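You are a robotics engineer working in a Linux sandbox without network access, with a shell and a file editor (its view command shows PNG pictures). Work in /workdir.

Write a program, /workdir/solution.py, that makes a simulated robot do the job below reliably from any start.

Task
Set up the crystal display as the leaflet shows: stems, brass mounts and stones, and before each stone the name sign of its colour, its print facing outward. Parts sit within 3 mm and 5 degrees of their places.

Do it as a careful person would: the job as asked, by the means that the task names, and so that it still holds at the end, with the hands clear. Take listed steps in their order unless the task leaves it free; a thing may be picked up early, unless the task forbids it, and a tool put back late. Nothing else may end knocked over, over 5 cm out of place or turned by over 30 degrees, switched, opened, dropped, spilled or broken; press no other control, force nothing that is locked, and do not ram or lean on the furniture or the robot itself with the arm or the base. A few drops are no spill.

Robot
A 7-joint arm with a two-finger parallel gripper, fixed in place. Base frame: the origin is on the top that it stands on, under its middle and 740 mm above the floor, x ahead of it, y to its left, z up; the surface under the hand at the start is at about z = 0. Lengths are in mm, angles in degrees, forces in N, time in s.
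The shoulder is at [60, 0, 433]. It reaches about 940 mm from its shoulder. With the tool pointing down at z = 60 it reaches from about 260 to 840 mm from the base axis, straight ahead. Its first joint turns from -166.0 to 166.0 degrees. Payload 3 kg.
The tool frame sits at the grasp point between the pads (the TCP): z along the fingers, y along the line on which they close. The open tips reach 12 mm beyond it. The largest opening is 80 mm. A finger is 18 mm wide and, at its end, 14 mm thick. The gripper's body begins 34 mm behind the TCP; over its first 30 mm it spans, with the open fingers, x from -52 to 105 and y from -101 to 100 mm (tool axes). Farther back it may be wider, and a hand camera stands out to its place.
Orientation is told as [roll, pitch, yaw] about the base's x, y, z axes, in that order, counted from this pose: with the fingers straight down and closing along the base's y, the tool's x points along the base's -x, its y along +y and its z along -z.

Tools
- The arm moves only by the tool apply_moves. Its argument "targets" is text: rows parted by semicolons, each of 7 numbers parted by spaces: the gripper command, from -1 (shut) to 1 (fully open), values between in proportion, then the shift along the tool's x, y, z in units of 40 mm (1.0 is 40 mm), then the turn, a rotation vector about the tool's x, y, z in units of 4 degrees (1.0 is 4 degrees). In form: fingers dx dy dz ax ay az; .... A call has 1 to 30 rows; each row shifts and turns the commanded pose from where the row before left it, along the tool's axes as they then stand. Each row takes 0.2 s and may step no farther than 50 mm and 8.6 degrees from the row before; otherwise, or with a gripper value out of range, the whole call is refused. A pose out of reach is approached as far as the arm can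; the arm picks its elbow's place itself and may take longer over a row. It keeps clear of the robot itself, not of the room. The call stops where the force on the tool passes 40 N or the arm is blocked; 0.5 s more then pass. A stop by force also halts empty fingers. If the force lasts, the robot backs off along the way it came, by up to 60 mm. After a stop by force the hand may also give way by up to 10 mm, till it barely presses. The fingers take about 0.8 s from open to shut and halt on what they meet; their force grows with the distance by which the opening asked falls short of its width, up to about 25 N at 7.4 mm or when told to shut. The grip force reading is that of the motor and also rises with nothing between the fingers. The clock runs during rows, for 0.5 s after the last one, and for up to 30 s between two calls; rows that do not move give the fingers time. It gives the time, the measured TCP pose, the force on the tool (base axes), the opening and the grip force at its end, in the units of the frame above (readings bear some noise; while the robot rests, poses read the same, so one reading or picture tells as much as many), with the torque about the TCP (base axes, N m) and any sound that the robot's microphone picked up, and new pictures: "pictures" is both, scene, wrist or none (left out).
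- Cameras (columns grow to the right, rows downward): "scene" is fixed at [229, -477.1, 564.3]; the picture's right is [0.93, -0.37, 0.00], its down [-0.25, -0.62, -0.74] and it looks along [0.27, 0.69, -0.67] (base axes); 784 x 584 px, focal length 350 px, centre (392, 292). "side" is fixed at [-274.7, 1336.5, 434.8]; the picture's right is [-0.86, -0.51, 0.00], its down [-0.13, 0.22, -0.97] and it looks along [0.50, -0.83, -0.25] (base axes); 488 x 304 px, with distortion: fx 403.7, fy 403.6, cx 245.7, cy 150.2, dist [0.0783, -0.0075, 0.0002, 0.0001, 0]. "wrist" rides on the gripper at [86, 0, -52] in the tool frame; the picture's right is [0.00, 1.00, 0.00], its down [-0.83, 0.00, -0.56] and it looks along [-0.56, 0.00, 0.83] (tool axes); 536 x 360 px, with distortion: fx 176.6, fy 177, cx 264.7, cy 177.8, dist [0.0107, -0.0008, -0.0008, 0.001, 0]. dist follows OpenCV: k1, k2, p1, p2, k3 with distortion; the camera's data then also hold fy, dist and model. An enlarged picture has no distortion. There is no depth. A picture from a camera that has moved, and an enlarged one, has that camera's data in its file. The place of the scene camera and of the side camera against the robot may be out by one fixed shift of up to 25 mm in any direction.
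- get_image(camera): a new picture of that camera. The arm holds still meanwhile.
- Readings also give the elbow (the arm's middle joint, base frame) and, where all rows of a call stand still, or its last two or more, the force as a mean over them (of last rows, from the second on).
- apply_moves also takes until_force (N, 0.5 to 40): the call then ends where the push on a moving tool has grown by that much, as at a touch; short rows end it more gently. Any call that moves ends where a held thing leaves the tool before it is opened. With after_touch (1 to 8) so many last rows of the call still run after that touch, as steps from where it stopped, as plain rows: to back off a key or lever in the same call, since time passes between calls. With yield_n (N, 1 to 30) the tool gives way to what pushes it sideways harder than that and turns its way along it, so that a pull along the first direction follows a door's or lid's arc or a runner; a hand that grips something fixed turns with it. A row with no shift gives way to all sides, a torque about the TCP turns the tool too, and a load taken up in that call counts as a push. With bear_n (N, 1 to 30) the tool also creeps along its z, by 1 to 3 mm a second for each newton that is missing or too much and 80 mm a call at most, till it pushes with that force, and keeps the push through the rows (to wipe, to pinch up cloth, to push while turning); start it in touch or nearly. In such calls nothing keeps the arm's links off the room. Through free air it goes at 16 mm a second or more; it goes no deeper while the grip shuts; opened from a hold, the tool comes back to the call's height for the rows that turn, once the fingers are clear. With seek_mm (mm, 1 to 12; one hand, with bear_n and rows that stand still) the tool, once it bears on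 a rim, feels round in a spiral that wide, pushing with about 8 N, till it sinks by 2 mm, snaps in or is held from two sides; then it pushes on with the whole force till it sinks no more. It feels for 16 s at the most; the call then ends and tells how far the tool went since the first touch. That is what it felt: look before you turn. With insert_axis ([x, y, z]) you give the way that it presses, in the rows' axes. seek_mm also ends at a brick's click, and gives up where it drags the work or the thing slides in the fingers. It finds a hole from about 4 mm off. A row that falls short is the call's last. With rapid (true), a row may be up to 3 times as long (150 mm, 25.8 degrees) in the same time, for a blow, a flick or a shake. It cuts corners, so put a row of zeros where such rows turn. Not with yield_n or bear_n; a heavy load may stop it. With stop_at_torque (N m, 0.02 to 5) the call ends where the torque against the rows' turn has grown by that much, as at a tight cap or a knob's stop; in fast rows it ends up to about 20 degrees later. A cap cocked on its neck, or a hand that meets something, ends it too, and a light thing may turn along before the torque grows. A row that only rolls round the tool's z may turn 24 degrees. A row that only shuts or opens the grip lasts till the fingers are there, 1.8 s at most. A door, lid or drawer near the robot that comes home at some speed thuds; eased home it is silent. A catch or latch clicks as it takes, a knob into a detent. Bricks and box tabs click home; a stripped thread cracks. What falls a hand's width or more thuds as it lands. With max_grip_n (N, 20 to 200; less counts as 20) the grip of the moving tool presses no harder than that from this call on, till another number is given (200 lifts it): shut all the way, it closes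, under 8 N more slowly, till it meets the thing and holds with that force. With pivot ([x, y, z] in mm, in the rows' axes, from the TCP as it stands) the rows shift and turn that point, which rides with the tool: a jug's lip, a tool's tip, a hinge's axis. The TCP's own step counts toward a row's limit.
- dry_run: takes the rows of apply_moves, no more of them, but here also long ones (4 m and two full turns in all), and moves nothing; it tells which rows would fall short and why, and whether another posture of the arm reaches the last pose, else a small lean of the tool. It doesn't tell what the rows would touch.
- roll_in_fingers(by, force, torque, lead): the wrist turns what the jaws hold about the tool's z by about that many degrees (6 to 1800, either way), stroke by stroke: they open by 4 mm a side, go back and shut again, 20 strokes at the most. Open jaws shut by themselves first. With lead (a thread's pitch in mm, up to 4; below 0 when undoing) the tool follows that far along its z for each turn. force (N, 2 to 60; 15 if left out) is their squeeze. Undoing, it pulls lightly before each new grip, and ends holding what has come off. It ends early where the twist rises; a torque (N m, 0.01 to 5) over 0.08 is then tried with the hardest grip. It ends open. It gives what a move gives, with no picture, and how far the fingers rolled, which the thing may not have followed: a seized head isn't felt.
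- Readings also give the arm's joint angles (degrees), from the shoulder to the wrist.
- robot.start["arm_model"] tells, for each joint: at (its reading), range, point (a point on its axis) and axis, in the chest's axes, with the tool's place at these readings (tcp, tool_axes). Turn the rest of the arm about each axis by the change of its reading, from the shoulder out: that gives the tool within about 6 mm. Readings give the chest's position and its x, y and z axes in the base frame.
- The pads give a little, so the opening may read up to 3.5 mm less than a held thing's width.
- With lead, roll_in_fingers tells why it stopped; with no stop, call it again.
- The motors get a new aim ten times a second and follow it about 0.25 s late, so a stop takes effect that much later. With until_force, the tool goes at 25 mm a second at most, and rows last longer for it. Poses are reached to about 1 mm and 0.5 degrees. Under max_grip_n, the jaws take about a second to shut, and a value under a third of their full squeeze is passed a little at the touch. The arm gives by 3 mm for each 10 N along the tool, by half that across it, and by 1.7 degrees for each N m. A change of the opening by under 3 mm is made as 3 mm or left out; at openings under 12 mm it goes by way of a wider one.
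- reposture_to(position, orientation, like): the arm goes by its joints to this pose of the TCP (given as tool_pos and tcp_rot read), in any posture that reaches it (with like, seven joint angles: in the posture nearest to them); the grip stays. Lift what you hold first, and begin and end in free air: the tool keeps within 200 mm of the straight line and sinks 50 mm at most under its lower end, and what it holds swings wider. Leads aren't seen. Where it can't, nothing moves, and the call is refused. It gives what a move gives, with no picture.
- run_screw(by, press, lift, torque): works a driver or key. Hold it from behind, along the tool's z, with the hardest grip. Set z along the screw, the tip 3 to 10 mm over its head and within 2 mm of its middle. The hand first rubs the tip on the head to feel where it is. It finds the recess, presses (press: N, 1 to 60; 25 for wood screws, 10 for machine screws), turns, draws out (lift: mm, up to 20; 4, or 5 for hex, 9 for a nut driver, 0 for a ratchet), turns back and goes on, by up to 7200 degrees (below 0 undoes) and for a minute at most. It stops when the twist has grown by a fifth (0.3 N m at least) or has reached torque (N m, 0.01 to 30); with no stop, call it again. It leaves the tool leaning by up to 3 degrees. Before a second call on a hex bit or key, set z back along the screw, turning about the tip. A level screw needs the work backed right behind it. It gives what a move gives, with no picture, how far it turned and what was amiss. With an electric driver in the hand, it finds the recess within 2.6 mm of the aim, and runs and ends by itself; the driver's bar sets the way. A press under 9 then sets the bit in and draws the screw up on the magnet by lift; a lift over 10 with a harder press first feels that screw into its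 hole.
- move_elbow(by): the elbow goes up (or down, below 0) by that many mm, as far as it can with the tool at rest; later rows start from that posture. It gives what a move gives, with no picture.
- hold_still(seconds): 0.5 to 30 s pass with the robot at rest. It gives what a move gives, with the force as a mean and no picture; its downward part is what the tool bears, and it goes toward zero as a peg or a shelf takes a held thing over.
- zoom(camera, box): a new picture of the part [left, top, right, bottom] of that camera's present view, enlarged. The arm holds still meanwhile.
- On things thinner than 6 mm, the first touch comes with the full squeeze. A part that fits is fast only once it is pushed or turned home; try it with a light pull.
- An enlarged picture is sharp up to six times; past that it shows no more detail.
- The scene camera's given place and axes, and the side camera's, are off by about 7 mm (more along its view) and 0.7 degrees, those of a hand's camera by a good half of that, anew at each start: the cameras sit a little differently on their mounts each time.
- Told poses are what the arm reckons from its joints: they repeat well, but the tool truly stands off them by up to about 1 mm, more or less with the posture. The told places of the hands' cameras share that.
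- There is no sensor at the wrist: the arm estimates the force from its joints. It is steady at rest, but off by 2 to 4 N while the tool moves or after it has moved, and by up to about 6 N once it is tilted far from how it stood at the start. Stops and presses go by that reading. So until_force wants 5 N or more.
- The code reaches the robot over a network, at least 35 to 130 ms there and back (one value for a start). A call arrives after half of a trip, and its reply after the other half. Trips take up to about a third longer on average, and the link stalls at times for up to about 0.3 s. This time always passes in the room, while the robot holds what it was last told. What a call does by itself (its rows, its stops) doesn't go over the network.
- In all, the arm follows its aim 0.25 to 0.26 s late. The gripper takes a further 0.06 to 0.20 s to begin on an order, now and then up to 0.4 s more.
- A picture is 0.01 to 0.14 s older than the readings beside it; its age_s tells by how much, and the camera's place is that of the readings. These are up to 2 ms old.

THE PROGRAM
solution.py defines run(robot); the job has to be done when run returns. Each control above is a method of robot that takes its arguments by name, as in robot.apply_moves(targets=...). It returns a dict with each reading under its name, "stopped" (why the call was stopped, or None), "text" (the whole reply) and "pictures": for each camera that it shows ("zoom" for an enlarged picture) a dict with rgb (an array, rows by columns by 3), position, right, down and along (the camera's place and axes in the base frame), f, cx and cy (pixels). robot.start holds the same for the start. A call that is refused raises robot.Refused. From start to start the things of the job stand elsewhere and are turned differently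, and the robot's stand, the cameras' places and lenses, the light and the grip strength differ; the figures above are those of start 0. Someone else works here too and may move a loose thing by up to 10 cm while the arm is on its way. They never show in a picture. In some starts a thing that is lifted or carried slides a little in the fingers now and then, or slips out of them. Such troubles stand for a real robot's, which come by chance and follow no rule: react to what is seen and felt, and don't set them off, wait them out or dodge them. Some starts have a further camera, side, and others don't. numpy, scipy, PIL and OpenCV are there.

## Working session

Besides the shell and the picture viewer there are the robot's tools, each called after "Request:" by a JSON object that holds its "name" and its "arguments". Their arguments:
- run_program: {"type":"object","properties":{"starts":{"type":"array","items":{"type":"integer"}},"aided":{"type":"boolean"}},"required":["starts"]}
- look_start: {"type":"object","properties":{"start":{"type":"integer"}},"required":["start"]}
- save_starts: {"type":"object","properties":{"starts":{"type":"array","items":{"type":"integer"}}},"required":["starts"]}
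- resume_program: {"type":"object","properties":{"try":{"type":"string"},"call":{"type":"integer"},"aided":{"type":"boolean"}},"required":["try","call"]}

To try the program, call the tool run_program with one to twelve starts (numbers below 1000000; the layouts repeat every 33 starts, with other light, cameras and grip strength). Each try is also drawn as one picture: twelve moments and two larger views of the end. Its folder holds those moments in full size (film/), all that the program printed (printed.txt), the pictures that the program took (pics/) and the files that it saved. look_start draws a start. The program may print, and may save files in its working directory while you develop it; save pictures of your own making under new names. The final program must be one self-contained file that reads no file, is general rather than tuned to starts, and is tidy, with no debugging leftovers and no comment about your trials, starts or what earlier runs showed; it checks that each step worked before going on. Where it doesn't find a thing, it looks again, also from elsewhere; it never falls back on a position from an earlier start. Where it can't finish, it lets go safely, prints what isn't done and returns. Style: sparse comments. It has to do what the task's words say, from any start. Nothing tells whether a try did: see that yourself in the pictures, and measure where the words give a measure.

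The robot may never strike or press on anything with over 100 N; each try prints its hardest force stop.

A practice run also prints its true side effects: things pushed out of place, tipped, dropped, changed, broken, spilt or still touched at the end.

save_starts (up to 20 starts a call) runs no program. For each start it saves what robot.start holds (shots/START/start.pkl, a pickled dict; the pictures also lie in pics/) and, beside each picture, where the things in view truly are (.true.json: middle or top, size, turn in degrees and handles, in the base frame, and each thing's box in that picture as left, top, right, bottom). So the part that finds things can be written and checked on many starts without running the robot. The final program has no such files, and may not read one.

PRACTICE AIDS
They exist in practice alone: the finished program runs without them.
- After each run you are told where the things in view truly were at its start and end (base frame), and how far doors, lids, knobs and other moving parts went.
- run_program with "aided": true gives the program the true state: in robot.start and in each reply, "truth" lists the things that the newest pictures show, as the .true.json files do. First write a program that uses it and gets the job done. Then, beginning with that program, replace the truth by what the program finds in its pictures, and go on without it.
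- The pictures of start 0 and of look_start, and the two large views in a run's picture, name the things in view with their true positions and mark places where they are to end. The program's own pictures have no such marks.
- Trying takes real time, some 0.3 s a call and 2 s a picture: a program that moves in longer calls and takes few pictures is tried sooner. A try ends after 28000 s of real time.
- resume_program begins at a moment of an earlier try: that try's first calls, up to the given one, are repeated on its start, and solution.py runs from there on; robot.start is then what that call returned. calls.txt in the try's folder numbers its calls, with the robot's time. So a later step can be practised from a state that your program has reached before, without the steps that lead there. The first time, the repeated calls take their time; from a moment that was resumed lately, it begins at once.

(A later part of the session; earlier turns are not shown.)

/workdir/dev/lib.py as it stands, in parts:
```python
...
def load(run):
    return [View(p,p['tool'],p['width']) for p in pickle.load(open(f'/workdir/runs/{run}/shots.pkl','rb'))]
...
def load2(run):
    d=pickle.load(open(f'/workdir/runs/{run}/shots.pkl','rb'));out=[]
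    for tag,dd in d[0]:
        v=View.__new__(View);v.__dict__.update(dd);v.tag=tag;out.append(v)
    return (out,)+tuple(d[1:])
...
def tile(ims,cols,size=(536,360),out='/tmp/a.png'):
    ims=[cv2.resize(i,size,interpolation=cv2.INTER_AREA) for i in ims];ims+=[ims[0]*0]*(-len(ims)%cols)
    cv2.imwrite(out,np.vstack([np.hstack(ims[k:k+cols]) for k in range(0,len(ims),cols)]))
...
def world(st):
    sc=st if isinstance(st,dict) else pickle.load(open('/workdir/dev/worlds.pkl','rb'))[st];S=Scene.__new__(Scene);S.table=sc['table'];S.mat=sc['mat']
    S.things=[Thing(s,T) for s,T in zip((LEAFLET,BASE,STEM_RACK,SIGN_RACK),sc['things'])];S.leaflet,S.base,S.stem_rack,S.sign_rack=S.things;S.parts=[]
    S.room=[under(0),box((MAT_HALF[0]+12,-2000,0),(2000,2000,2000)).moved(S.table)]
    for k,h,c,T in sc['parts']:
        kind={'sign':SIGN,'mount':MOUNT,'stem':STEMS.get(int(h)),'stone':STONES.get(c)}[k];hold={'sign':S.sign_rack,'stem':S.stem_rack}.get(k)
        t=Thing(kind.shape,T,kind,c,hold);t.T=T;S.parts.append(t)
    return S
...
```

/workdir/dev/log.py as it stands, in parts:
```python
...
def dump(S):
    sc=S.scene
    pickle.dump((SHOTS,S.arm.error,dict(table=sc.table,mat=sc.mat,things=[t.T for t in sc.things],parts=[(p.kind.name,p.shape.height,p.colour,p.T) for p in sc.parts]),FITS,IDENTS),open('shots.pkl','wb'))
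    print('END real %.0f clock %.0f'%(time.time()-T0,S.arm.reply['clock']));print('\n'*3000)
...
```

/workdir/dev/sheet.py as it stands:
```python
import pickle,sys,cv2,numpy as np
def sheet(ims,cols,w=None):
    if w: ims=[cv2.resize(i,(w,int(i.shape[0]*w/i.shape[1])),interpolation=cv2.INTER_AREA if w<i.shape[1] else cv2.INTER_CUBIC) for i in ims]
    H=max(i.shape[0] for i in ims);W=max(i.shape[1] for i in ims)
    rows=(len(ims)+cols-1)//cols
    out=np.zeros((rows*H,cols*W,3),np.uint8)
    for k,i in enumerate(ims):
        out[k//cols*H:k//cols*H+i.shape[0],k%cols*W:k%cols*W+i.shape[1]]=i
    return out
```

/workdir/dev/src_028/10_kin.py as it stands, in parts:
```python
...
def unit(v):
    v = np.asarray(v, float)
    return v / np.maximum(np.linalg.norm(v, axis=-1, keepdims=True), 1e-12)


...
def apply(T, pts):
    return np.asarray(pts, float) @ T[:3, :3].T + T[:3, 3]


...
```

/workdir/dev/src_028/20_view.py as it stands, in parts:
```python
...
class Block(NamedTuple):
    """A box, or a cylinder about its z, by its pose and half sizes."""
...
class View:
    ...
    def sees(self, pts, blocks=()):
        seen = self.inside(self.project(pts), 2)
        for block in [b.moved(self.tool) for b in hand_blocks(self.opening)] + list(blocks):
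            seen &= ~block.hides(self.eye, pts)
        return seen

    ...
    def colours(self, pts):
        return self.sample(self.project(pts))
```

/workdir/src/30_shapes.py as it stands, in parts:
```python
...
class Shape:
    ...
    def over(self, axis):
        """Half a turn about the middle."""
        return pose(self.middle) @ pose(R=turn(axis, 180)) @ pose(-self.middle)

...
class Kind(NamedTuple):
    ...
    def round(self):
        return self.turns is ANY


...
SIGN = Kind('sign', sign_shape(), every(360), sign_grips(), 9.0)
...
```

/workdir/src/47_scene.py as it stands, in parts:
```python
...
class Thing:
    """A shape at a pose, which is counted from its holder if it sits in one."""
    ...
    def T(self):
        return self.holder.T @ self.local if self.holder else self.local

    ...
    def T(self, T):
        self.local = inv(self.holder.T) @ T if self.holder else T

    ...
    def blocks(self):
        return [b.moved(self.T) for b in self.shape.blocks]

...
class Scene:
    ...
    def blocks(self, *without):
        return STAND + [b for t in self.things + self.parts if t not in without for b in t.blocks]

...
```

View /workdir/runs/031_start110/film.png

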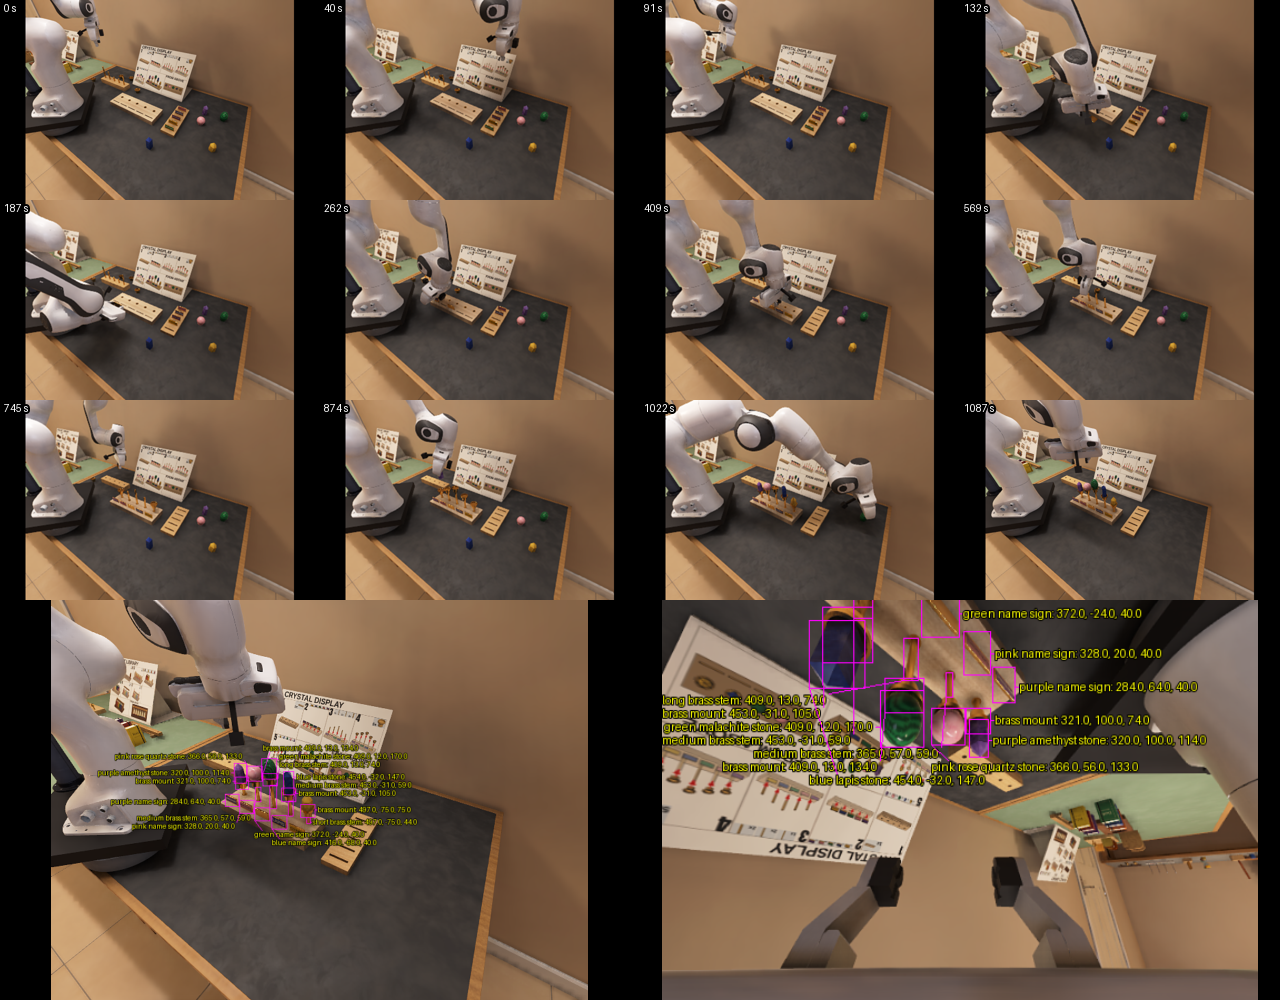

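```bash
cd /workdir && cat dev/show.py; ls runs/031_start110 runs/031_start110/pics | tail -20; grep -n "green sign" runs/031_start110/printed.txt | cut -c1-200 | head -40; cat dev/log2.py | grep -n "EVAL" -B22 -A3
```

```text
from lib import *
# show.py run n [n..] : pictures with the fits made on them
V,err,sc,F=load2(sys.argv[1])[:4];ims=[];k=1
for n in map(int,sys.argv[2:]):
    v=V[n];im=bright(v,k)
    last={}
    for f in F:
        if f[0]==n: last.setdefault((f[1],f[2]),f)
    for f in last.values():
        v.T=f[9];v.eye=v.T[:3,3]
        if f[2]!='?': draw(im,v,eval(f[2]),f[4],k,(0,255,0),[Block(*b) for b in f[8]])
    cv2.putText(im,str(n),(5,20),0,.7,(255,255,255));ims.append(im)
tile(ims,min(3,len(ims)) if len(ims)!=4 else 2,(536,360) if len(ims)>4 else (804,540))
768_zoom.json
768_zoom.png
771_zoom.json
771_zoom.png
781_zoom.json
781_zoom.png
784_zoom.json
784_zoom.png
787_zoom.json
787_zoom.png
789_zoom.json
789_zoom.png
792_zoom.json
792_zoom.png
794_zoom.json
794_zoom.png
796_zoom.json
796_zoom.png
798_scene.json
798_scene.png
43:TAKE green sign [ 549. -209.   11.] cost 1.7 (270, 28, 4, 0, 0, (0, 0), 0.0, 0.0) tilt 9/9 lean 0 t=83
57:PUT green sign [372.8 -24.1  23. ] on block t=110
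63:Trouble: the green sign is not where it was
64:FORGET green sign [395. -37.  94.] t=114
68:READ green sign read lean 90 front [ 0. -0.  1.]
70:TAKE green sign [386. -69.   2.] cost 11.1 (180, 28, 50, 2.5, 0.0, (0, 0), 0.0, 0.0) tilt 24/65 lean 89 t=126
73:Trouble: the green sign is not where it was
74:FORGET green sign [386. -69.   2.] t=136
78:READ green sign read lean 90 front [-0. -0.  1.]
80:TAKE green sign [386. -70.   2.] cost 12.5 (180, 28, 50, 2.5, 0.0, (0, 0), 0.0, 0.0) tilt 25/65 lean 90 t=153
94:PUT green sign [372.8 -24.1  23. ] on block t=177
120:SLID [39] green sign [-23.1   0.3  12.1] err [-3.7 -3.4  0.7] lean 22/0
148:HOLD [40, 41] green sign [-20.6  -0.1  24.2] err [ 1.  -0.1 -1.5] lean 0/0
173:HOLD [40, 41, 42] green sign [-20.2  -0.3  23.8] err [ 0.4  0.8 -1.3] lean 0/0
184:FEEL green sign True [ 0.23  0.24 -9.96] toolx [0.3 0.3] pecks 1
194:SITS green sign [-0.73 -0.14 -0.12] lean 0.6 sway 0.6 [43, 44] err [-1.2  0.  -1.3] lean 1/0
408:SITS green sign [-0.24  0.18  0.22] lean 0.1 sway 0.3 [83, 84] err [ 0.6  0.9 -0.5] lean 0/0
1725:SITS green sign [0.02 0.   0.04] lean 0.1 sway 0.1 [188, 189] err [ 0.9 -0.3 -0.3] lean 0/0
25-def ident(sc,r,kind,spot,bd):
26-    m=apply(r[2],kind.shape.middle);colour=next((c for c,k in STONES.items() if k is kind),None)
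27-    print('IDENT #%d'%bd[0].view.n,kind.name,colour or '','score %.2f ov %.2f'%r[:2],m.round(),versus(kind,colour,r[2]))
28-    IDENTS.append(([b.view.n for b in bd],spot,(kind.name,kind.shape.height,colour),snap(sc),r,true_of(kind,colour,m)))
29-_wrap(Scene,'pose_of',None,ident)
30-_wrap(Surveyor,'forget',lambda s,p:print('FORGET',p,p.T[:3,3].round(),clock(s)))
31-_wrap(Surveyor,'take_stock',None,lambda s,r:print('STOCK',r,'base',s.scene.base.T[:3,3],yaw_of(s.scene.base.T),[(str(p),p.T[:2,3].round().tolist()) for p in s.scene.parts if not p.holder],clock(s)))
32-PECKS=[0];BUILDER=[];_nt=next_try
33-def next_try(tried,spread):
34-    PECKS[0]=len(tried)+1;return _nt(tried,spread)
35-def evaluate(B):
36-    B.arm.robot.get_image(camera='scene');bad=[];Bi=inv(B.scene.base.T);goals=[]
37-    for p in B.places:
38-        T=p.seat;q=p
39-        while q.below: q=q.below;T=q.seat@T
40-        goals.append((p.kind.name,p.colour,apply(T,p.kind.shape.middle)))
41-    worst=0
42-    for t in LAST:
43-        c=apply(Bi,t['centre']);g=[c-m for k,col,m in goals if k in t['name'] and (col or '') in t['name']]
44-        if g:
45-            d=min(g,key=np.linalg.norm);worst=max(worst,np.linalg.norm(d))
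46-            if np.linalg.norm(d)>2.2 or t['tilt']>3: bad.append((t['name'],d.round(1).tolist(),t['tilt']))
47:    print('EVAL',len(LAST),'worst %.1f'%worst,bad or 'OK')
48-def run(robot):
49-    watch(robot);B=Builder(robot);BUILDER[:]=[B]
50-    try:
```

```bash
cd /workdir/dev && python show.py 031_start110 33 34 35 43 44 188
```

```text
(no output)
```

View /tmp/a.png

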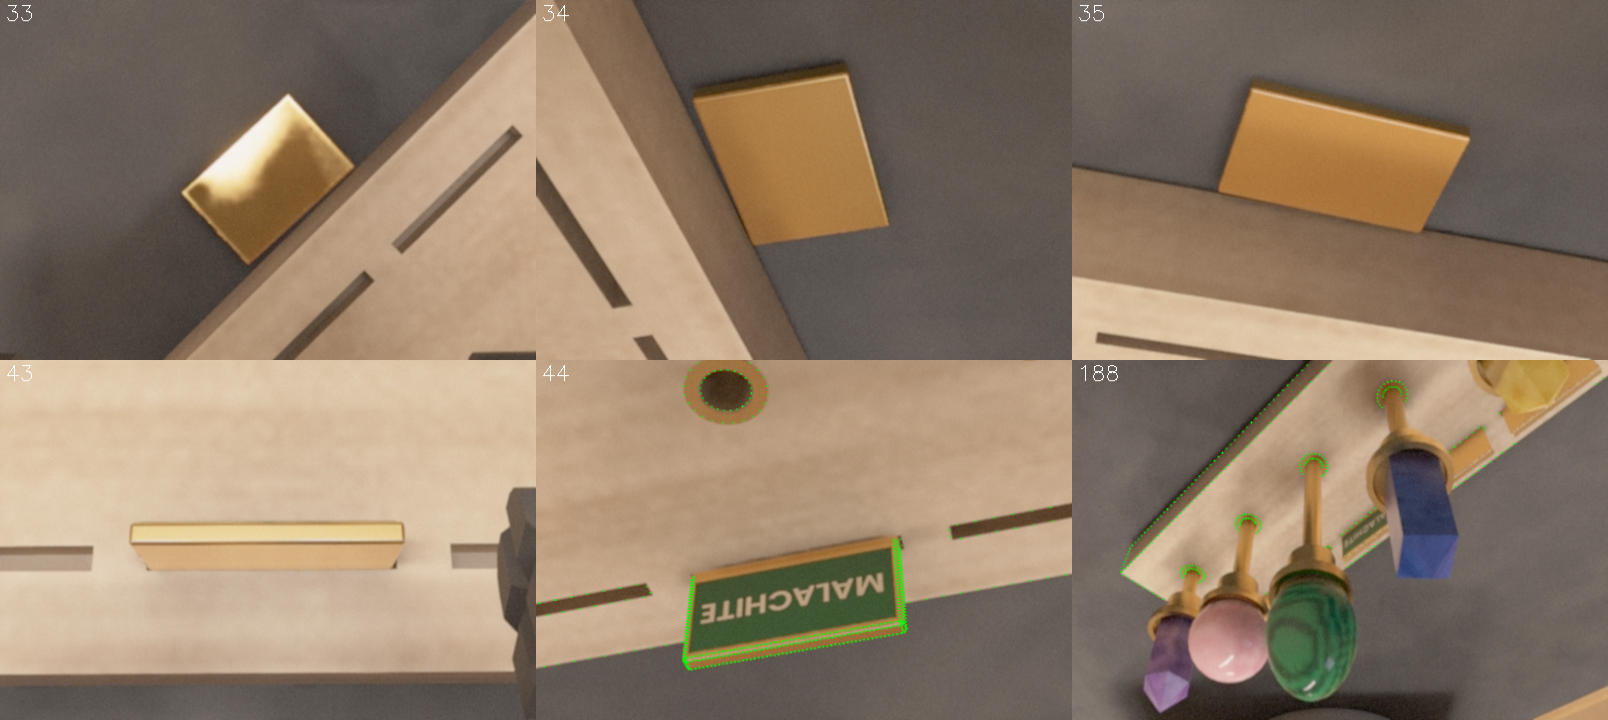

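```bash
cd /workdir
ls runs/031_start110; cat dev/lib.py | head -70; cat dev/truthlog.py; sed -n 48,80p dev/log2.py
```

```text
calls.txt
film
film.png
pics
printed.txt
shots.pkl
solution.py
import sys,glob,time,json; sys.path.insert(0,'/workdir/dev')
from sheet import *
for _f in sorted(glob.glob('/workdir/src/*.py')): exec(compile(open(_f).read(),_f,'exec'))
np.set_printoptions(suppress=True,precision=2,linewidth=160)
def load(run):
    return [View(p,p['tool'],p['width']) for p in pickle.load(open(f'/workdir/runs/{run}/shots.pkl','rb'))]
def bright(v,k=1):
    im=cv2.resize(v.rgb[...,::-1],None,fx=k,fy=k,interpolation=cv2.INTER_CUBIC)
    return (255*(im/255.)**.6).astype('u1')
def draw(im,v,shape,T,k=1,col=(0,255,0),blocks=()):
    e=Edges(shape,T,v,blocks)
    for u in e.uv: cv2.circle(im,tuple(np.round(((u+.5)*k-.5)*16).astype(int)),8*(k>1)+4,col,-1,cv2.LINE_AA,4)
import functools
View.smooth=functools.cached_property(lambda v:cv2.GaussianBlur(v.rgb.astype(np.float32),(0,0),.7));View.smooth.__set_name__(View,'smooth')
def view_of(dd):
    v=View.__new__(View);v.__dict__.update(dd);return v
def load2(run):
    d=pickle.load(open(f'/workdir/runs/{run}/shots.pkl','rb'));out=[]
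    for tag,dd in d[0]:
        v=View.__new__(View);v.__dict__.update(dd);v.tag=tag;out.append(v)
    return (out,)+tuple(d[1:])
def truth(st):
    tr={}
    for f in glob.glob(f'/workdir/shots/{st%33}/pics/*.true.json'):
        for t in json.load(open(f))['things']: tr[tuple(t['centre'])]=t
    return list(tr.values())
def tile(ims,cols,size=(536,360),out='/tmp/a.png'):
    ims=[cv2.resize(i,size,interpolation=cv2.INTER_AREA) for i in ims];ims+=[ims[0]*0]*(-len(ims)%cols)
    cv2.imwrite(out,np.vstack([np.hstack(ims[k:k+cols]) for k in range(0,len(ims),cols)]))
DESIGN=[('purple',60),('pink',90),('green',120),('blue',90),('yellow',60)]
def world(st):
    sc=st if isinstance(st,dict) else pickle.load(open('/workdir/dev/worlds.pkl','rb'))[st];S=Scene.__new__(Scene);S.table=sc['table'];S.mat=sc['mat']
    S.things=[Thing(s,T) for s,T in zip((LEAFLET,BASE,STEM_RACK,SIGN_RACK),sc['things'])];S.leaflet,S.base,S.stem_rack,S.sign_rack=S.things;S.parts=[]
    S.room=[under(0),box((MAT_HALF[0]+12,-2000,0),(2000,2000,2000)).moved(S.table)]
    for k,h,c,T in sc['parts']:
        kind={'sign':SIGN,'mount':MOUNT,'stem':STEMS.get(int(h)),'stone':STONES.get(c)}[k];hold={'sign':S.sign_rack,'stem':S.stem_rack}.get(k)
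        t=Thing(kind.shape,T,kind,c,hold);t.T=T;S.parts.append(t)
    return S
def topview(S,extra=(),k=0.55,c=(330,-20),size=(640,420)):
    im=np.full((size[1],size[0],3),40,'u1');P=lambda p:np.int32(np.c_[size[0]/2-(p[:,1]-c[1])*k,size[1]/2-(p[:,0]-c[0])*k])
    cv2.polylines(im,[P(apply(S.table,frame(-378,378,-578,578,0)))],True,(90,130,170))
    for b in S.blocks():
        pts=apply(b.T,ring(b.half[0],0,16)) if b.round else corners(b)
        cv2.polylines(im,[cv2.convexHull(P(pts))],True,(200,200,200) if any(b is s for s in STAND) else (80,200,255))
    for T,balls,col in extra:
        for q,r in zip(P(apply(T,balls[:,:3])),balls[:,3]): cv2.circle(im,tuple(map(int,q)),int(r*k),col)
    return im

KNOWN={};TILT={};LAST=[]
def true_of(kind,colour,p):
    c=[t for t in LAST if kind.name in t['name'] and (colour or '') in t['name']]
    return min(c,key=lambda t:np.linalg.norm(t['centre']-p)) if c else None
def versus(kind,colour,T):
    m=apply(T,kind.shape.middle);t=true_of(kind,colour,m)
    return 'err %s lean %.0f/%d'%((m-t['centre']).round(1),lean_of(T),t['tilt']) if t else 'lean %.0f/?'%lean_of(T)
def watch(robot):
    def note(r):
        if r.get('truth'): LAST[:]=r['truth']
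        for t in r.get('truth') or []:
            c=np.array(t['centre']);L=KNOWN.setdefault(t['name'],[])
            if not L or min(np.linalg.norm(c-p) for p in L)>3:
                if L: print('      truth',t['name'],c,'yaw',t['yaw'],'tilt',t['tilt'])
                L.append(c)
            if 'sign' in t['name'] and abs(c[2]-40)<2:
                if abs(t['tilt']-TILT.get(t['name'],0))>1: print('TILT',t['name'],t['tilt'],'t=%.0f'%r.get('clock',0));TILT[t['name']]=t['tilt']
    note(robot.start)
    for name in ('zoom','get_image','apply_moves','reposture_to'):
        def mk(f,name):
            def g(**k):
                r=f(**k);note(r)
                if 'heard' in r['text'] or 'sound' in r['text'] or 'microph' in r['text']: print('      SOUND',{k:v for k,v in r.items() if 'sound' in k or 'hear' in k})
                return r
            return g
        setattr(robot,name,mk(getattr(robot,name),name))
def run(robot):
    watch(robot);B=Builder(robot);BUILDER[:]=[B]
    try:
        try: B.build()
        except Trouble as t: print('Not done:',t)
        B.finish();print('BASE',B.scene.base.T[:3,3],yaw_of(B.scene.base.T));evaluate(B)
    except Exception: print(traceback.format_exc())
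    dump(B)
```

```bash
cd /workdir && sed -n 112,234p src/30_shapes.py
```

```text
    a = np.radians(np.arange(-48, 90, 9.2))
    profile = np.c_[radius * np.cos(a) * (1 - taper * np.sin(a)), middle + half * np.sin(a)]
    bodies = [lathe(list(profile) + [(0, middle + half)], 40), lathe([(15.1, 0), (15.1, 5.7)], 40)]
    return Shape(bodies, [drum(radius + 0.3, 6, middle + half), drum(15.2, 0, 6)], crease=0)


# The base's frame: x from its front to its back, y to the left, origin under the middle.
BASE_TOP = 32.0
HOLE_X, SLOT_X = 18.0, -34.0
PLACES = 62.0 * np.arange(2, -3, -1)
BASE = slab(110, 320, 2, BASE_TOP,
            [ring(r, BASE_TOP, 24, HOLE_X, y) for y in PLACES for r in (5.2, 8.5)]
            + [frame(SLOT_X - 2.3, SLOT_X + 2.3, y - 25.3, y + 25.3, BASE_TOP) for y in PLACES])
STEM_RACK = slab(60, 250, 2, 37, [ring(6.3, 37, 24, 0, y) for y in range(-100, 101, 50)])
SIGN_RACK = slab(210, 75, 2, 20, [frame(x - 3.15, x + 3.15, -26.1, 26.1, 20) for x in range(-80, 81, 40)])
STEM_SEATS = [pose((0, 50 * k, 12)) for k in range(-2, 3)]
SIGN_SEATS = [pose((40 * k, 0, 11)) for k in range(-2, 3)]

MAT_HALF = np.array([378.0, 578.5])
MAT = slab(*2 * MAT_HALF, 0, 0.2)

SHEET_WIDTH, SHEET_HEIGHT, SHEET_LEAN = 424.0, 304.0, 29.5
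SHEET = pose(R=turn(Y, SHEET_LEAN - 90))
LEAFLET = Shape([apply(SHEET, corners(box((0, -SHEET_WIDTH / 2, -1), (SHEET_HEIGHT, SHEET_WIDTH / 2, 0))))],
                [box((0, -SHEET_WIDTH / 2, -120), (SHEET_HEIGHT, SHEET_WIDTH / 2, 0)).moved(SHEET)])
LEAFLET_FOOT = box((0, -210, 0), (190, 210, 3))

PLATE = box((-200, -135, 70), (150, 215, 100))
COVERED = box((-200, -105, -50), (120, 185, 100))
STAND = [PLATE, drum(110, 0, 70), drum(35, 100, 1500, -172, 170), drum(75, 100, 245, 60),
         box((-100, -98, 100), (60, 98, 240))]
GUARDED = [PLATE.grown(1), drum(102, 100, 270, 60)]


class Grip(NamedTuple):
    """Where the fingers close: their turn about the part's axis, the spot on the part and its width there.

    The spot lies at pad (across, along) on the fingers; with a drop the part is let go that far above its seat.
    With a roll of 90 degrees they close along the axis."""
    yaw: float
    height: float
    width: float
    cost: float = 0.0
    aside: float = 0.0
    pad: tuple = (0, 0)
    drop: float = 0.0
    roll: float = 0.0

    @property
    def spot(self):
        return turn(Z, self.yaw) @ [self.aside, 0, self.height]

    @property
    def edge_on(self):
        """Whether the wrist camera sees only the rim of the sign that is held."""
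        return self.width < 5

    @property
    def perches(self):
        """Whether the fingers may come down on a sign's neighbours before it is home."""
        return self.drop > 0 and self.width > 20

    def held(self, tilt):
        """The part's pose in the tool, which leans by the tilt about its closing line."""
        R = turn(Z, self.yaw) @ turn(X, self.roll) @ turn(Y, tilt) @ DOWN
        return inv(pose(self.spot - R @ [self.pad[0], 0, self.pad[1]], R))


class Kind(NamedTuple):
    """A sort of part: its shape, the turns that leave it the same, its grips and how deep it sits in its seat."""
    name: str
    shape: Shape
    turns: np.ndarray
    grips: list
    depth: float

    @property
    def round(self):
        return self.turns is ANY


def every(step):
    return np.arange(0, 360, step, dtype=float)


def with_tips(*grips):
    """The grips, also with the part nearer to the fingers' tips and corners."""
    return [g._replace(pad=pad, cost=g.cost + cost) for g in grips
            for pad, cost in (((0, 0), 0), ((0, 6), 1), ((5, 7), 3), ((-5, 7), 3))]


def sign_grips():
    faces = with_tips(*[Grip(90, 28, 4, 2 * (aside != 0), aside) for aside in (0, -17, 17)])
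    faces.append(Grip(90, 28, 4, 1.5, pad=(0, 12), drop=6))
    ends = [Grip(0, 28, 50, 2.5), Grip(0, 28, 50, 6, pad=(0, 12), drop=9), Grip(0, 6, 50, 5),
            Grip(0, 17, 34, 4, roll=90)]
    return [g._replace(yaw=g.yaw + flip) for g in faces + ends for flip in (0, 180)]


def crystal(sides, shoulder, height, grip):
    grips = [Grip(45, grip, 20.9)] if sides == 4 else [Grip(0, grip, 25.6), Grip(90, grip, 29.4, 2.5)]
    return Kind('stone', prism(sides, shoulder, height), every(360 / sides), with_tips(*grips), 6.0)


ANY = every(15)
SIGN = Kind('sign', sign_shape(), every(360), sign_grips(), 9.0)
STEM_LENGTHS = (60, 60, 90, 90, 120)
STEM_GRIPS = {22: 0, 14: 0.3, 5: 1.5, 34: 2.5, 50: 3}
STEMS = {n: Kind('stem', stem_shape(n), ANY, [Grip(0, n - h, 10, c) for h, c in STEM_GRIPS.items() if n - h > 30], 18.0)
         for n in set(STEM_LENGTHS)}
MOUNT = Kind('mount', Shape([lathe([(12, 14), (19.5, 20), (19.5, 26.2)]), lathe([(12, 0), (12, 14)])],
                            [drum(19.5, 18, 26.2), drum(12, 0, 18)], [ring(16.5, 26.2), ring(5.3, 0, 24)[::-1]]),
             ANY, with_tips(Grip(0, 23, 39)) + [Grip(0, 5, 24, 5, pad=(0, 8))], 12.0)
STONES = {
    'purple': crystal(6, 48, 66, 37),
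    'pink': Kind('stone', egg(21.7, 22, 21.6, 0), ANY, with_tips(Grip(0, 23, 43)), 6.0),
    'green': Kind('stone', egg(20, 27, 30.7, 0.077), ANY, with_tips(Grip(0, 27, 40)), 6.0),
    'blue': crystal(4, 58, 70, 42),
    'yellow': crystal(6, 32, 52, 24),
}
LOOSE = [(MOUNT, None)] + [(kind, colour) for colour, kind in STONES.items()]
INVENTORY = LOOSE + LOOSE[:1] * 4 + [(SIGN, colour) for colour in STONES] + [(STEMS[n], None) for n in STEM_LENGTHS]
HUES = {'purple': 280, 'pink': 352, 'green': 140, 'blue': 226, 'yellow': 42}
```

```bash
cd /workdir && cat > /tmp/s.py <<'EOF'
import re,glob,numpy as np,collections
D=collections.defaultdict(list)
for f in sorted(glob.glob('runs/02[68]*/printed.txt')+glob.glob('runs/031*/printed.txt')):
    last={}
    for l in open(f):
        m=re.match(r'(NOT)?SITS (.*?) \[(.*?)\] lean ([\d.]+)',l)
        if m:
            v=np.array(m[3].split(),float)
            if 'stone' in m[2]: last[m[2]]=v
            elif 'sign' not in m[2]: D[m[2]].append(np.hypot(*v[:2]))
    for k,v in last.items(): D[k].append(np.hypot(*v[:2]))
for k,v in sorted(D.items()): print(k,len(v),np.percentile(v,[10,50,75,90,100]).round(1))
EOF
python /tmp/s.py; grep -h -E "^(FEEL|HOLD|SITS|NOTSITS).*pink stone" runs/031*/printed.txt | cut -c1-150
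```

```text
120 mm stem 15 [0.2 0.3 0.5 0.7 0.9]
60 mm stem 30 [0.1 0.4 0.5 0.7 0.8]
90 mm stem 30 [0.1 0.3 0.5 0.7 1.1]
blue stone 15 [0.4 0.9 1.5 1.8 2.3]
green stone 15 [0.6 0.9 1.4 1.7 2.1]
mount 75 [0.2 0.5 0.7 0.9 1.1]
pink stone 15 [0.9 1.3 1.5 2.1 2.3]
purple stone 15 [0.4 0.6 0.9 1.3 1.5]
yellow stone 15 [0.2 0.8 1.  1.5 1.8]
HOLD [148] pink stone [ 0.6 -0.3 25.1] err [ 0.6 -0.3  0.2] lean 0/7
HOLD [149] pink stone [ 0.6 -0.4 25.1] err [ 0.8 -0.9 -0.3] lean 0/7
FEEL pink stone True [ 0.11  0.21 -4.42] toolx [-1. -0.] pecks 1
NOTSITS pink stone [-0.08 -2.47 -0.06] lean 0.0 sway 2.5 [150] err [-0.  -0.3  0.6] lean 0/0
NOTSITS pink stone [-0.28 -2.45  0.24] lean 1.3 sway 2.9 [150, 151] err [-0.2 -0.3  1.5] lean 1/0
NOTSITS pink stone [-0.35 -2.36  0.26] lean 1.1 sway 2.8 [150, 151, 152] err [-0.4  0.3  1.1] lean 1/0
SITS pink stone [-0.48 -2.05  0.21] lean 1.4 sway 2.6 [151, 152, 153] err [-0.3  0.3  0.8] lean 1/0
SITS pink stone [-0.45 -2.29  0.38] lean 1.3 sway 2.8 [179, 180] err [-0.5  0.6  1.3] lean 1/0
HOLD [185] pink stone [-4.3 -0.2 22.7] err [ 0.5  0.7 -0.2] lean 0/0
HOLD [186] pink stone [-4.4 -0.4 22.9] err [ 0.8  0.3 -0.6] lean 0/0
FEEL pink stone True [ 0.18  0.4  -7.09] toolx [-0.7 -0.7] pecks 1
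SITS pink stone [-0.74  0.43 -0.31] lean 0.0 sway 0.9 [187] err [0.1 0.4 0.7] lean 0/0
SITS pink stone [-1.07  0.15  0.26] lean 0.5 sway 1.3 [207, 208] err [-0.4  0.1  1. ] lean 0/0
HOLD [156] pink stone [ 8.  -0.2 22.4] err [-1.7 -0.7 -1.1] lean 0/0
HOLD [157] pink stone [ 7.3 -0.  22.3] err [-1.1  0.  -0.6] lean 0/0
FEEL pink stone True [-0.36  0.23 -7.03] toolx [ 0.9 -0. ] pecks 1
SITS pink stone [ 1.21  0.26 -0.46] lean 0.0 sway 1.2 [158] err [-0.1 -0.1  0.6] lean 0/0
SITS pink stone [ 1.27 -0.17 -0.02] lean 0.6 sway 1.5 [177, 178] err [ 0.5 -0.7  0.4] lean 1/0
HOLD [169] pink stone [ 4.1 -0.4 23. ] err [-0.6  1.5 -0.5] lean 0/0
HOLD [170] pink stone [ 4.3 -0.6 23.2] err [-0.7  1.3 -0.7] lean 0/1
FEEL pink stone True [ 0.77  0.17 -6.74] toolx [ 1.  -0.3] pecks 1
SITS pink stone [ 0.79 -0.44 -0.24] lean 0.0 sway 0.9 [171] err [-0.2  0.7  0.2] lean 0/1
SITS pink stone [ 1.   -0.49  0.46] lean 0.7 sway 1.4 [190, 191] err [ 0.  -0.1  1.4] lean 1/0
HOLD [179] pink stone [ 0.5 -0.2 22.7] err [ 1.3  0.6 -0.3] lean 0/0
HOLD [180] pink stone [ 0.2  0.1 23. ] err [ 1.2  0.8 -0.2] lean 0/1
FEEL pink stone True [-0.28  0.18 -6.82] toolx [-0.9 -0.5] pecks 1
SITS pink stone [-1.65 -0.04 -0.29] lean 0.0 sway 1.7 [181] err [0.8 0.1 0.6] lean 0/0
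SITS pink stone [-2.17 -0.48  0.16] lean 1.1 sway 2.6 [198, 199] err [ 0.5 -0.1  1. ] lean 1/0
HOLD [154] pink stone [12.1  0.1 20.8] err [-0.7  1.8  0.5] lean 0/0
HOLD [155] pink stone [12.   0.4 19.6] err [-1.2  1.4  0.8] lean 0/0
FEEL pink stone True [ 0.33 -0.01 -5.81] toolx [ 0.4 -0.7] pecks 1
SITS pink stone [ 0.51 -0.95 -0.18] lean 0.0 sway 1.1 [156] err [-0.8  0.2  0.8] lean 0/1
SITS pink stone [ 0.06 -1.38 -0.04] lean 0.6 sway 1.6 [173, 174] err [-1.5  0.2  0.5] lean 1/1
```

```bash
cd /workdir && cat dev/log.py; sed -n 1,24p dev/log2.py; sed -n 1,75p src/20_view.py
```

```text
import pickle,time,traceback,sys
np.set_printoptions(suppress=True,precision=2,linewidth=160)
_look=Arm.look;SHOTS=[];IDENTS=[];FITS=[];T0=time.time()
def look(self,around=None,border=1.15):
    v=_look(self,around,border);v.n=len(SHOTS);d=v.__dict__.copy();del d['smooth'];d['rgb']=cv2.imencode('.png',v.rgb)[1] if v.n<0 else v.rgb;d['truth']=list(LAST);SHOTS.append(('',d));return v
Arm.look=look
SHAPES={id(BASE):'BASE',id(STEM_RACK):'STEM_RACK',id(SIGN_RACK):'SIGN_RACK',id(LEAFLET):'LEAFLET',id(SIGN.shape):'SIGN.shape',id(MOUNT.shape):'MOUNT.shape'}
SHAPES.update({id(k.shape):'STEMS[%d].shape'%n for n,k in STEMS.items()});SHAPES.update({id(k.shape):'STONES["%s"].shape'%n for n,k in STONES.items()})
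_fit=fit
def fit(shape,T,views,ways,spread,blocks=(),trust=None,lengthwise=False):
    f=_fit(shape,T,views,ways,spread,blocks,trust,lengthwise);who=sys._getframe(1).f_code.co_name
    if who in('refit','refined'): who=sys._getframe(2).f_code.co_name
    if who[0]!='<' and who not in('explain','count_stems','find_block','pose_of'):
        v=views[-1];name=SHAPES.get(id(shape),'?')
        FITS.append((v.n,who,name,T,f.T,np.array(ways),spread,trust,list(map(tuple,blocks)),v.T))
        A=v.tool[:3,:3].T if 'hold' in who else np.eye(3)
        print('   fit#%d %s %s score %.2f seen %.2f d'%(v.n,who,name[:14],f.score,f.seen),A@(apply(f.T,shape.middle)-apply(T,shape.middle)),A@rotvec(f.T[:3,:3]@T[:3,:3].T))
    return f
_slide=Arm.slide
def slide(self,goal,step=20.0,rest=0,**o):
    a=self.T;r=_slide(self,goal,step,rest,**o)
    print('   slide',goal[:3,3]-a[:3,3],o or '','miss',self.T[:3,3]-goal[:3,3],'F',self.force.round(1),'w %.1f'%self.opening,self.stopped or '',self.reply.get('sound') or '')
    return r
Arm.slide=slide
_hop=Arm.hop
def hop(self,q):
    if not hasattr(self.robot,'_rp'):
        rp=self.robot._rp=self.robot.reposture_to
        def wrapped(**k):
            try: return rp(**k)
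            except Exception as e: print('   REFUSED',e,self.q.round(),np.round(k['like']),np.round(k['position']),np.round(k['orientation']));raise
        self.robot.reposture_to=wrapped
    r=_hop(self,q)
    if not r or abs(self.q-q).max()>10: print('   hop',r,(self.q-q).round(),self.stopped)
    return r
Arm.hop=hop
def dump(S):
    sc=S.scene
    pickle.dump((SHOTS,S.arm.error,dict(table=sc.table,mat=sc.mat,things=[t.T for t in sc.things],parts=[(p.kind.name,p.shape.height,p.colour,p.T) for p in sc.parts]),FITS,IDENTS),open('shots.pkl','wb'))
    print('END real %.0f clock %.0f'%(time.time()-T0,S.arm.reply['clock']));print('\n'*3000)
_ex=Scene.explain
def explain(self,blob,views,*a):
    s,t=_ex(self,blob,views,*a)
    if len(views)==1 and t: print('   blob#%d'%blob.view.n,blob.colour,'%.2f'%s,t,t.T[:3,3].round(1),round(yaw_of(t.T)),'tilt %d'%angle(t.T[:3,2],Z))
    return s,t
Scene.explain=explain
_pm=Surveyor.print_misses
def pm(self,sign,view):
    r=_pm(self,sign,view);print('   print#%d'%view.n,None if r is None else r.round());return r
Surveyor.print_misses=pm

def _wrap(cls,name,before=None,after=None):
    f=getattr(cls,name)
    def g(self,*a,**k):
        if before: before(self,*a)
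        r=f(self,*a,**k)
        if after: after(self,r,*a)
        return r
    setattr(cls,name,g)
clock=lambda s:'t=%.0f'%s.arm.reply['clock']
_wrap(Handler,'grasp',lambda s,p,plan:print('TAKE',p,p.T[:3,3].round(),'cost %.1f'%plan.cost,tuple(plan.grip),'tilt %d/%d'%(angle(plan.take.at[:3,2],-Z),angle(plan.leave.at[:3,2],-Z)),'lean %d'%lean_of(p.T),clock(s)))
_wrap(Handler,'put',lambda s,h,seat:print('PUT',s.part,((h.T@seat) if h else seat)[:3,3].round(1),'on',(h if h.kind else 'block') if h else 'mat',clock(s)))
_wrap(Handler,'feel_in',None,lambda s,r,mouth,home,n:print('FEEL',s.part,r,(s.arm.T-mouth)[:3,3],'toolx',mouth[:2,0].round(1),'pecks',PECKS[0]))
_wrap(Handler,'hold_in',None,lambda s,r,v:print('SLID' if r else 'HOLD',[w.n for w in v],s.part,s.held[:3,3].round(1),versus(s.part.kind,s.part.colour,s.part.T)))
_wrap(Handler,'sits',None,lambda s,r,p,v:print('SITS' if r else 'NOTSITS',p,(p.T-p.home)[:3,3]+(p.T-p.home)[:3,:3]@p.shape.middle,'lean %.1f'%lean_of(p.T),'sway %.1f'%np.linalg.norm(p.sway),[w.n for w in v],versus(p.kind,p.colour,p.T)))
_wrap(Handler,'stroke',lambda s,p,q,st:print('STROKE',p,(st[2]-st[1])[:3,3].round(1),'tilt %d'%angle(st[1][:3,2],-Z),clock(s)))
_wrap(Handler,'drag',lambda s,h,d:print('DRAG',h,d,h.holder.T[:3,3],yaw_of(h.holder.T)),lambda s,r,h,d:print('DRAGGED',h.holder.T[:3,3],yaw_of(h.holder.T)))
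_wrap(Surveyor,'notice',None,lambda s,r,v:r and print('NOTICE #%d'%v.n,s.scene.parts[-1],s.scene.parts[-1].T[:3,3].round()))
_wrap(Surveyor,'search',lambda s,k,c:print('SEARCH',k.name,c,'#%d'%len(SHOTS),clock(s)),lambda s,r,k,c:print('SEARCHED',r,'#%d'%len(SHOTS)))
_wrap(Surveyor,'read_sign',None,lambda s,r,p,v:print('READ',p,'unread' if p.unread else 'read','lean %.0f'%lean_of(p.T),'front',-p.T[:3,0].round(1)))
_wrap(Handler,'push',None,lambda s,r,p,*a:print('PUSH',p,r,p.middle.round()))
_wrap(Builder,'rescue',lambda s,p,o:print('RESCUE',p,'real %.0f'%(time.time()-T0)))
_wrap(Builder,'dig_out',lambda s,p,*o:print('DIG',p,'real %.0f'%(time.time()-T0)))
def snap(sc): return dict(table=sc.table,mat=sc.mat,things=[t.T for t in sc.things],parts=[(p.kind.name,p.shape.height,p.colour,p.T) for p in sc.parts])


# ---------------------------------------------------------------- pictures

CAMERA = pose((86, 0, -52), np.stack([Y, unit([-0.8262, 0, -0.5634]), unit([-0.5634, 0, 0.8262])], 1))


class Block(NamedTuple):
    """A box, or a cylinder about its z, by its pose and half sizes."""
    T: np.ndarray
    half: np.ndarray
    round: bool = False

    def moved(self, T):
        return self._replace(T=T @ self.T)

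    def grown(self, by):
        return self._replace(half=self.half + by)

    def distance(self, pts):
        c = abs((pts - self.T[:3, 3]) @ self.T[:3, :3])
        if self.round:
            out = np.stack([np.hypot(c[..., 0], c[..., 1]), c[..., 2]], -1) - self.half[1:]
        else:
            out = c - self.half
        return np.sqrt((np.maximum(out, 0) ** 2).sum(-1)) + np.minimum(out.max(-1), 0)

    def entry(self, eye, pts):
        """At which fraction of the way from eye to each point the block begins, if it is on that line."""
        o = (eye - self.T[:3, 3]) @ self.T[:3, :3]
        d = (pts - eye) @ self.T[:3, :3]
        d = np.where(abs(d) < 1e-9, 1e-9, d)
        a, b = (-self.half - o) / d, (self.half - o) / d
        near, far = np.minimum(a, b).max(-1), np.maximum(a, b).min(-1)
        if self.round:
            dd = (d[..., :2] ** 2).sum(-1)
            mid = -(d[..., :2] @ o[:2]) / dd
            span = np.sqrt(np.maximum(mid ** 2 - (o[:2] @ o[:2] - self.half[0] ** 2) / dd, 0))
            near, far = np.maximum(near, mid - span), np.minimum(far, mid + span)
        return np.where((near < far) & (far > 0), near, np.inf)

    def hides(self, eye, pts):
        return self.entry(eye, pts) < 1


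def box(low, high):
    low, high = np.array(low, float), np.array(high, float)
    return Block(pose((low + high) / 2), (high - low) / 2)


def under(z):
    return box((-3000, -3000, -100), (3000, 3000, z))


def drum(radius, low, high, x=0.0, y=0.0):
    return Block(pose((x, y, (low + high) / 2)), np.array([radius, radius, (high - low) / 2]), True)


def hand_blocks(opening):
    blocks = [box((-23, -104, -100), (23, 104, -32))]
    for s in (-1, 1):
        blocks.append(Block(pose((0, s * (opening / 2 + 7.5), 2.5)), np.array([10.0, 8, 10])))
        blocks.append(Block(pose((0, s * (opening / 2 + 16), -21)), np.array([11.5, 12, 14])))
    return blocks


class View:
    """A picture of the wrist camera, with the pose it was taken from."""

    def __init__(self, picture, tool, opening):
        self.rgb = np.ascontiguousarray(picture['rgb'])
        axes = np.stack([picture['right'], picture['down'], picture['along']], 1)
        self.told = pose(picture['position'], Rotation.from_matrix(axes).as_matrix())
        self.focal = np.array([picture['f'], picture.get('fy', picture['f'])], float)
        self.centre = np.array([picture['cx'], picture['cy']], float) - 0.5
```

```bash
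cd /workdir && sed -n 76,129p src/20_view.py; du -sh runs/02[6-9]* runs/03* | tail -30 | awk '{printf "%s %s; ",$1,$2}'; cat > dev/t60.py <<'EOF'
from lib import *
# gather the lettering band of both faces of every fitted sign
out=[]
y,z=np.meshgrid(np.linspace(-20,20,81),np.linspace(2,32,61))
def grab(v,T,blocks,run,n,src):
    for side in (0,1):
        U=T@SIGN.shape.over(Z) if side else T
        c=unit(apply(U,SIGN.shape.middle)-v.eye)@U[:3,0]
        if c<0.22: continue
        pts=apply(U,np.c_[np.full(y.size,-2),y.ravel(),z.ravel()])
        s=v.sees(pts,blocks)
        out.append(dict(run=run,n=n,side=side,cos=c,src=src,seen=s.reshape(y.shape),rgb=v.colours(pts).reshape(*y.shape,3).astype('f2'),grain=np.linalg.norm(pts.mean(0)-v.eye)/v.focal[0],mat=sc['mat']))
for d in sorted(sum([glob.glob('/workdir/runs/%s_*'%r) for r in ('023','026','028','029','031')],[])):
    run=d.split('/')[-1]
    try: r=load2(run)
    except Exception as e: print(run,e);continue
    V,err,sc,F=r[:4];last={}
    for f in F:
        if f[2]=='SIGN.shape' and f[1]=='measure': last[f[0],tuple(np.round(f[3][:2,3]/10))]=f
    for f in last.values():
        v=V[f[0]];v.T=f[9];v.eye=v.T[:3,3]
        grab(v,f[4],[Block(*b) for b in f[8]],run,f[0],'fit')
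    for ns,spot,k,snap,res,tr in (r[4] if len(r)>4 else []):
        if k[0]=='sign' and res[0]>.45:
            S=world(snap)
            for n in ns: grab(V[n],res[2],S.blocks(),run,n,'ident')
    del V,r
pickle.dump(out,open('/tmp/bands.pkl','wb'));print(len(out))
EOF
cd dev && time python t60.py
```

```text
        self.dist = np.array(picture.get('dist', np.zeros(5)), float)
        self.size = np.array(self.rgb.shape[1::-1])
        self.tool, self.opening = tool, opening
        self.smooth = cv2.GaussianBlur(self.rgb.astype(np.float32), (0, 0), 0.7)
        self.mount(np.eye(4))

    def mount(self, error):
        self.T = self.told @ error
        self.eye = self.T[:3, 3]
        return self

    def carry(self, move):
        """Shifts the view along with what it shows."""
        self.T, self.tool = move @ self.T, move @ self.tool
        self.eye = self.T[:3, 3]

    def project(self, pts):
        c = (pts - self.eye) @ self.T[:3, :3]
        n = c[..., :2] / np.maximum(c[..., 2:], 1e-3)
        if self.dist.any():
            k1, k2, p1, p2, _ = self.dist
            x, y = np.clip(n[..., 0], -3, 3), np.clip(n[..., 1], -3, 3)
            r2 = x * x + y * y
            k = 1 + k1 * r2 + k2 * r2 * r2
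            n = np.stack([x * k + 2 * p1 * x * y + p2 * (r2 + 2 * x * x),
                          y * k + p1 * (r2 + 2 * y * y) + 2 * p2 * x * y], -1)
        return np.clip(n * self.focal + self.centre, -2e4, 2e4)

    def rays(self, uv):
        K = np.array([[self.focal[0], 0, self.centre[0]], [0, self.focal[1], self.centre[1]], [0, 0, 1]])
        n = cv2.undistortPoints(np.asarray(uv, float).reshape(-1, 1, 2), K, self.dist).reshape(-1, 2)
        return unit(np.c_[n, np.ones(len(n))]) @ self.T[:3, :3].T

    def on_level(self, uv, z):
        d = self.rays(uv)
        return self.eye + d * (z - self.eye[2]) / np.minimum(d[:, 2:], -1e-3)

    def inside(self, uv, border=1):
        return ((uv >= border) & (uv <= self.size - 1 - border)).all(-1)

    def sees(self, pts, blocks=()):
        seen = self.inside(self.project(pts), 2)
        for block in [b.moved(self.tool) for b in hand_blocks(self.opening)] + list(blocks):
            seen &= ~block.hides(self.eye, pts)
        return seen

    def sample(self, uv, image=None):
        image = self.smooth if image is None else image
        flat = uv.reshape(-1, uv.shape[-2], 2).astype(np.float32)
        out = cv2.remap(image, flat, None, cv2.INTER_LINEAR, borderMode=cv2.BORDER_REPLICATE)
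        return out.reshape(uv.shape[:-1] + image.shape[2:])

    def colours(self, pts):
        return self.sample(self.project(pts))
128M runs/026_start37; 144M runs/026_start41; 138M runs/026_start42; 176M runs/026_start43; 130M runs/026_start48; 169M runs/026_start51; 93M runs/027_start36; 58M runs/027_start70; 140M runs/028_start36; 211M runs/028_start70; 185M runs/028_start84; 58M runs/029_start103; 75M runs/029_start117; 56M runs/029_start66; 66M runs/029_start71; 94M runs/029_start72; 59M runs/029_start80; 78M runs/030_start103; 158M runs/030_start72; 150M runs/031_start101; 166M runs/031_start103; 146M runs/031_start105; 160M runs/031_start110; 162M runs/031_start113; 150M runs/031_start117; 023_start33 [Errno 2] No such file or directory: '/workdir/runs/023_start33/shots.pkl'
023_start34 [Errno 2] No such file or directory: '/workdir/runs/023_start34/shots.pkl'
023_start36 [Errno 2] No such file or directory: '/workdir/runs/023_start36/shots.pkl'
023_start37 [Errno 2] No such file or directory: '/workdir/runs/023_start37/shots.pkl'
023_start38 [Errno 2] No such file or directory: '/workdir/runs/023_start38/shots.pkl'
023_start39 [Errno 2] No such file or directory: '/workdir/runs/023_start39/shots.pkl'
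023_start40 [Errno 2] No such file or directory: '/workdir/runs/023_start40/shots.pkl'
023_start41 [Errno 2] No such file or directory: '/workdir/runs/023_start41/shots.pkl'
023_start42 [Errno 2] No such file or directory: '/workdir/runs/023_start42/shots.pkl'
023_start43 [Errno 2] No such file or directory: '/workdir/runs/023_start43/shots.pkl'
023_start45 [Errno 2] No such file or directory: '/workdir/runs/023_start45/shots.pkl'
023_start46 [Errno 2] No such file or directory: '/workdir/runs/023_start46/shots.pkl'
392
real	0m12.980s
user	0m11.143s
sys	0m1.052s
```

```bash
cd /workdir/dev && cat > t61.py <<'EOF'
from lib import *
B=pickle.load(open('/tmp/bands.pkl','rb'))
zs=np.linspace(2,32,61);rows=(zs>=19.5)&(zs<=24.5)
def measures(b,flip=False):
    rgb=b['rgb'].astype(float);seen=b['seen']
    if flip: rgb,seen=rgb[::-1],seen[::-1]
    L=np.log(rgb.sum(-1)+20)[rows];s=seen[rows]
    if s.mean()<.25: return None
    old=np.percentile(abs(np.diff(L[:,::2][s[:,::2]])),85)
    l=L[:,::3][s[:,::3]]
    new=np.percentile(abs(np.diff(l,2)),65)
    P=ndimage.uniform_filter1d(L,5,axis=0)[2:-2];l=P[:,::3][s[2:-2,::3]]
    new2=np.percentile(abs(np.diff(l,2)),65)
    return old,new,new2
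R=[]
for b in B:
    m=measures(b)
    if b['src']=='ident':
        m2=measures(b,True)
        if m2 and (not m or m2[0]>m[0]): m=m2
    if m: R.append((b,m))
for src in ('fit','ident'):
  for side in (0,1):
    M=np.array([m for b,m in R if b['src']==src and b['side']==side])
    if len(M): print(src,side,len(M));print(np.percentile(M,[0,2,5,10,50,90,95,98,100],axis=0).T*100)
# montage of the doubtful ones
sel=sorted([r for r in R if r[0]['src']=='fit' and r[0]['side']==0],key=lambda r:r[1][2])[:14]+sorted([r for r in R if r[0]['src']=='fit' and r[0]['side']==1],key=lambda r:-r[1][2])[:14]+sorted([r for r in R if r[0]['src']=='ident'],key=lambda r:-r[1][0])[:28]
ims=[]
for b,m in sel:
    im=(255*(b['rgb'][::-1,::-1,::-1]/255.)**.6*np.where(b['seen'][::-1,::-1],1,.3)[...,None]).astype('u1');im=cv2.resize(im,(216,162))
    cv2.putText(im,'%s %d %s%d c%.2f'%(b['run'].replace('start',''),b['n'],b['src'][0],b['side'],b['cos']),(2,12),0,.42,(255,255,255));cv2.putText(im,'%.1f %.1f %.1f g%.2f'%(*np.array(m)*100,b['grain']),(2,155),0,.45,(255,255,255));ims.append(im)
tile(ims,7,(216,162))
EOF
python t61.py
```

```text
fit 0 126
[[  1.46   2.22   4.6   15.22  74.49 118.22 121.42 123.03 123.62]
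 [  1.99   2.49   6.33  20.47  98.51 145.66 165.25 192.47 199.19]
 [  1.24   2.09   5.66  18.67  91.54 138.18 167.85 176.09 184.55]]
fit 1 234
[[  0.5    0.67   0.78   0.95   1.74   3.28   3.67   4.65  84.65]
 [  0.49   0.77   0.89   0.99   1.83   3.55   4.02   5.08 131.56]
 [  0.34   0.49   0.58   0.65   1.28   2.22   2.63   3.19 134.85]]
ident 0 2
[[ 84.13  84.57  85.25  86.37  95.34 104.31 105.43 106.1  106.55]
 [123.86 124.03 124.28 124.7  128.03 131.37 131.79 132.04 132.21]
 [113.07 113.2  113.4  113.73 116.41 119.08 119.42 119.62 119.75]]
ident 1 15
[[  1.88   1.92   1.98   2.08   5.12  81.92  84.52  86.64  88.05]
 [  2.04   2.12   2.24   2.34   3.88 107.49 110.18 111.42 112.25]
 [  0.99   1.05   1.15   1.32   3.04  93.75 101.51 103.58 104.96]]
```

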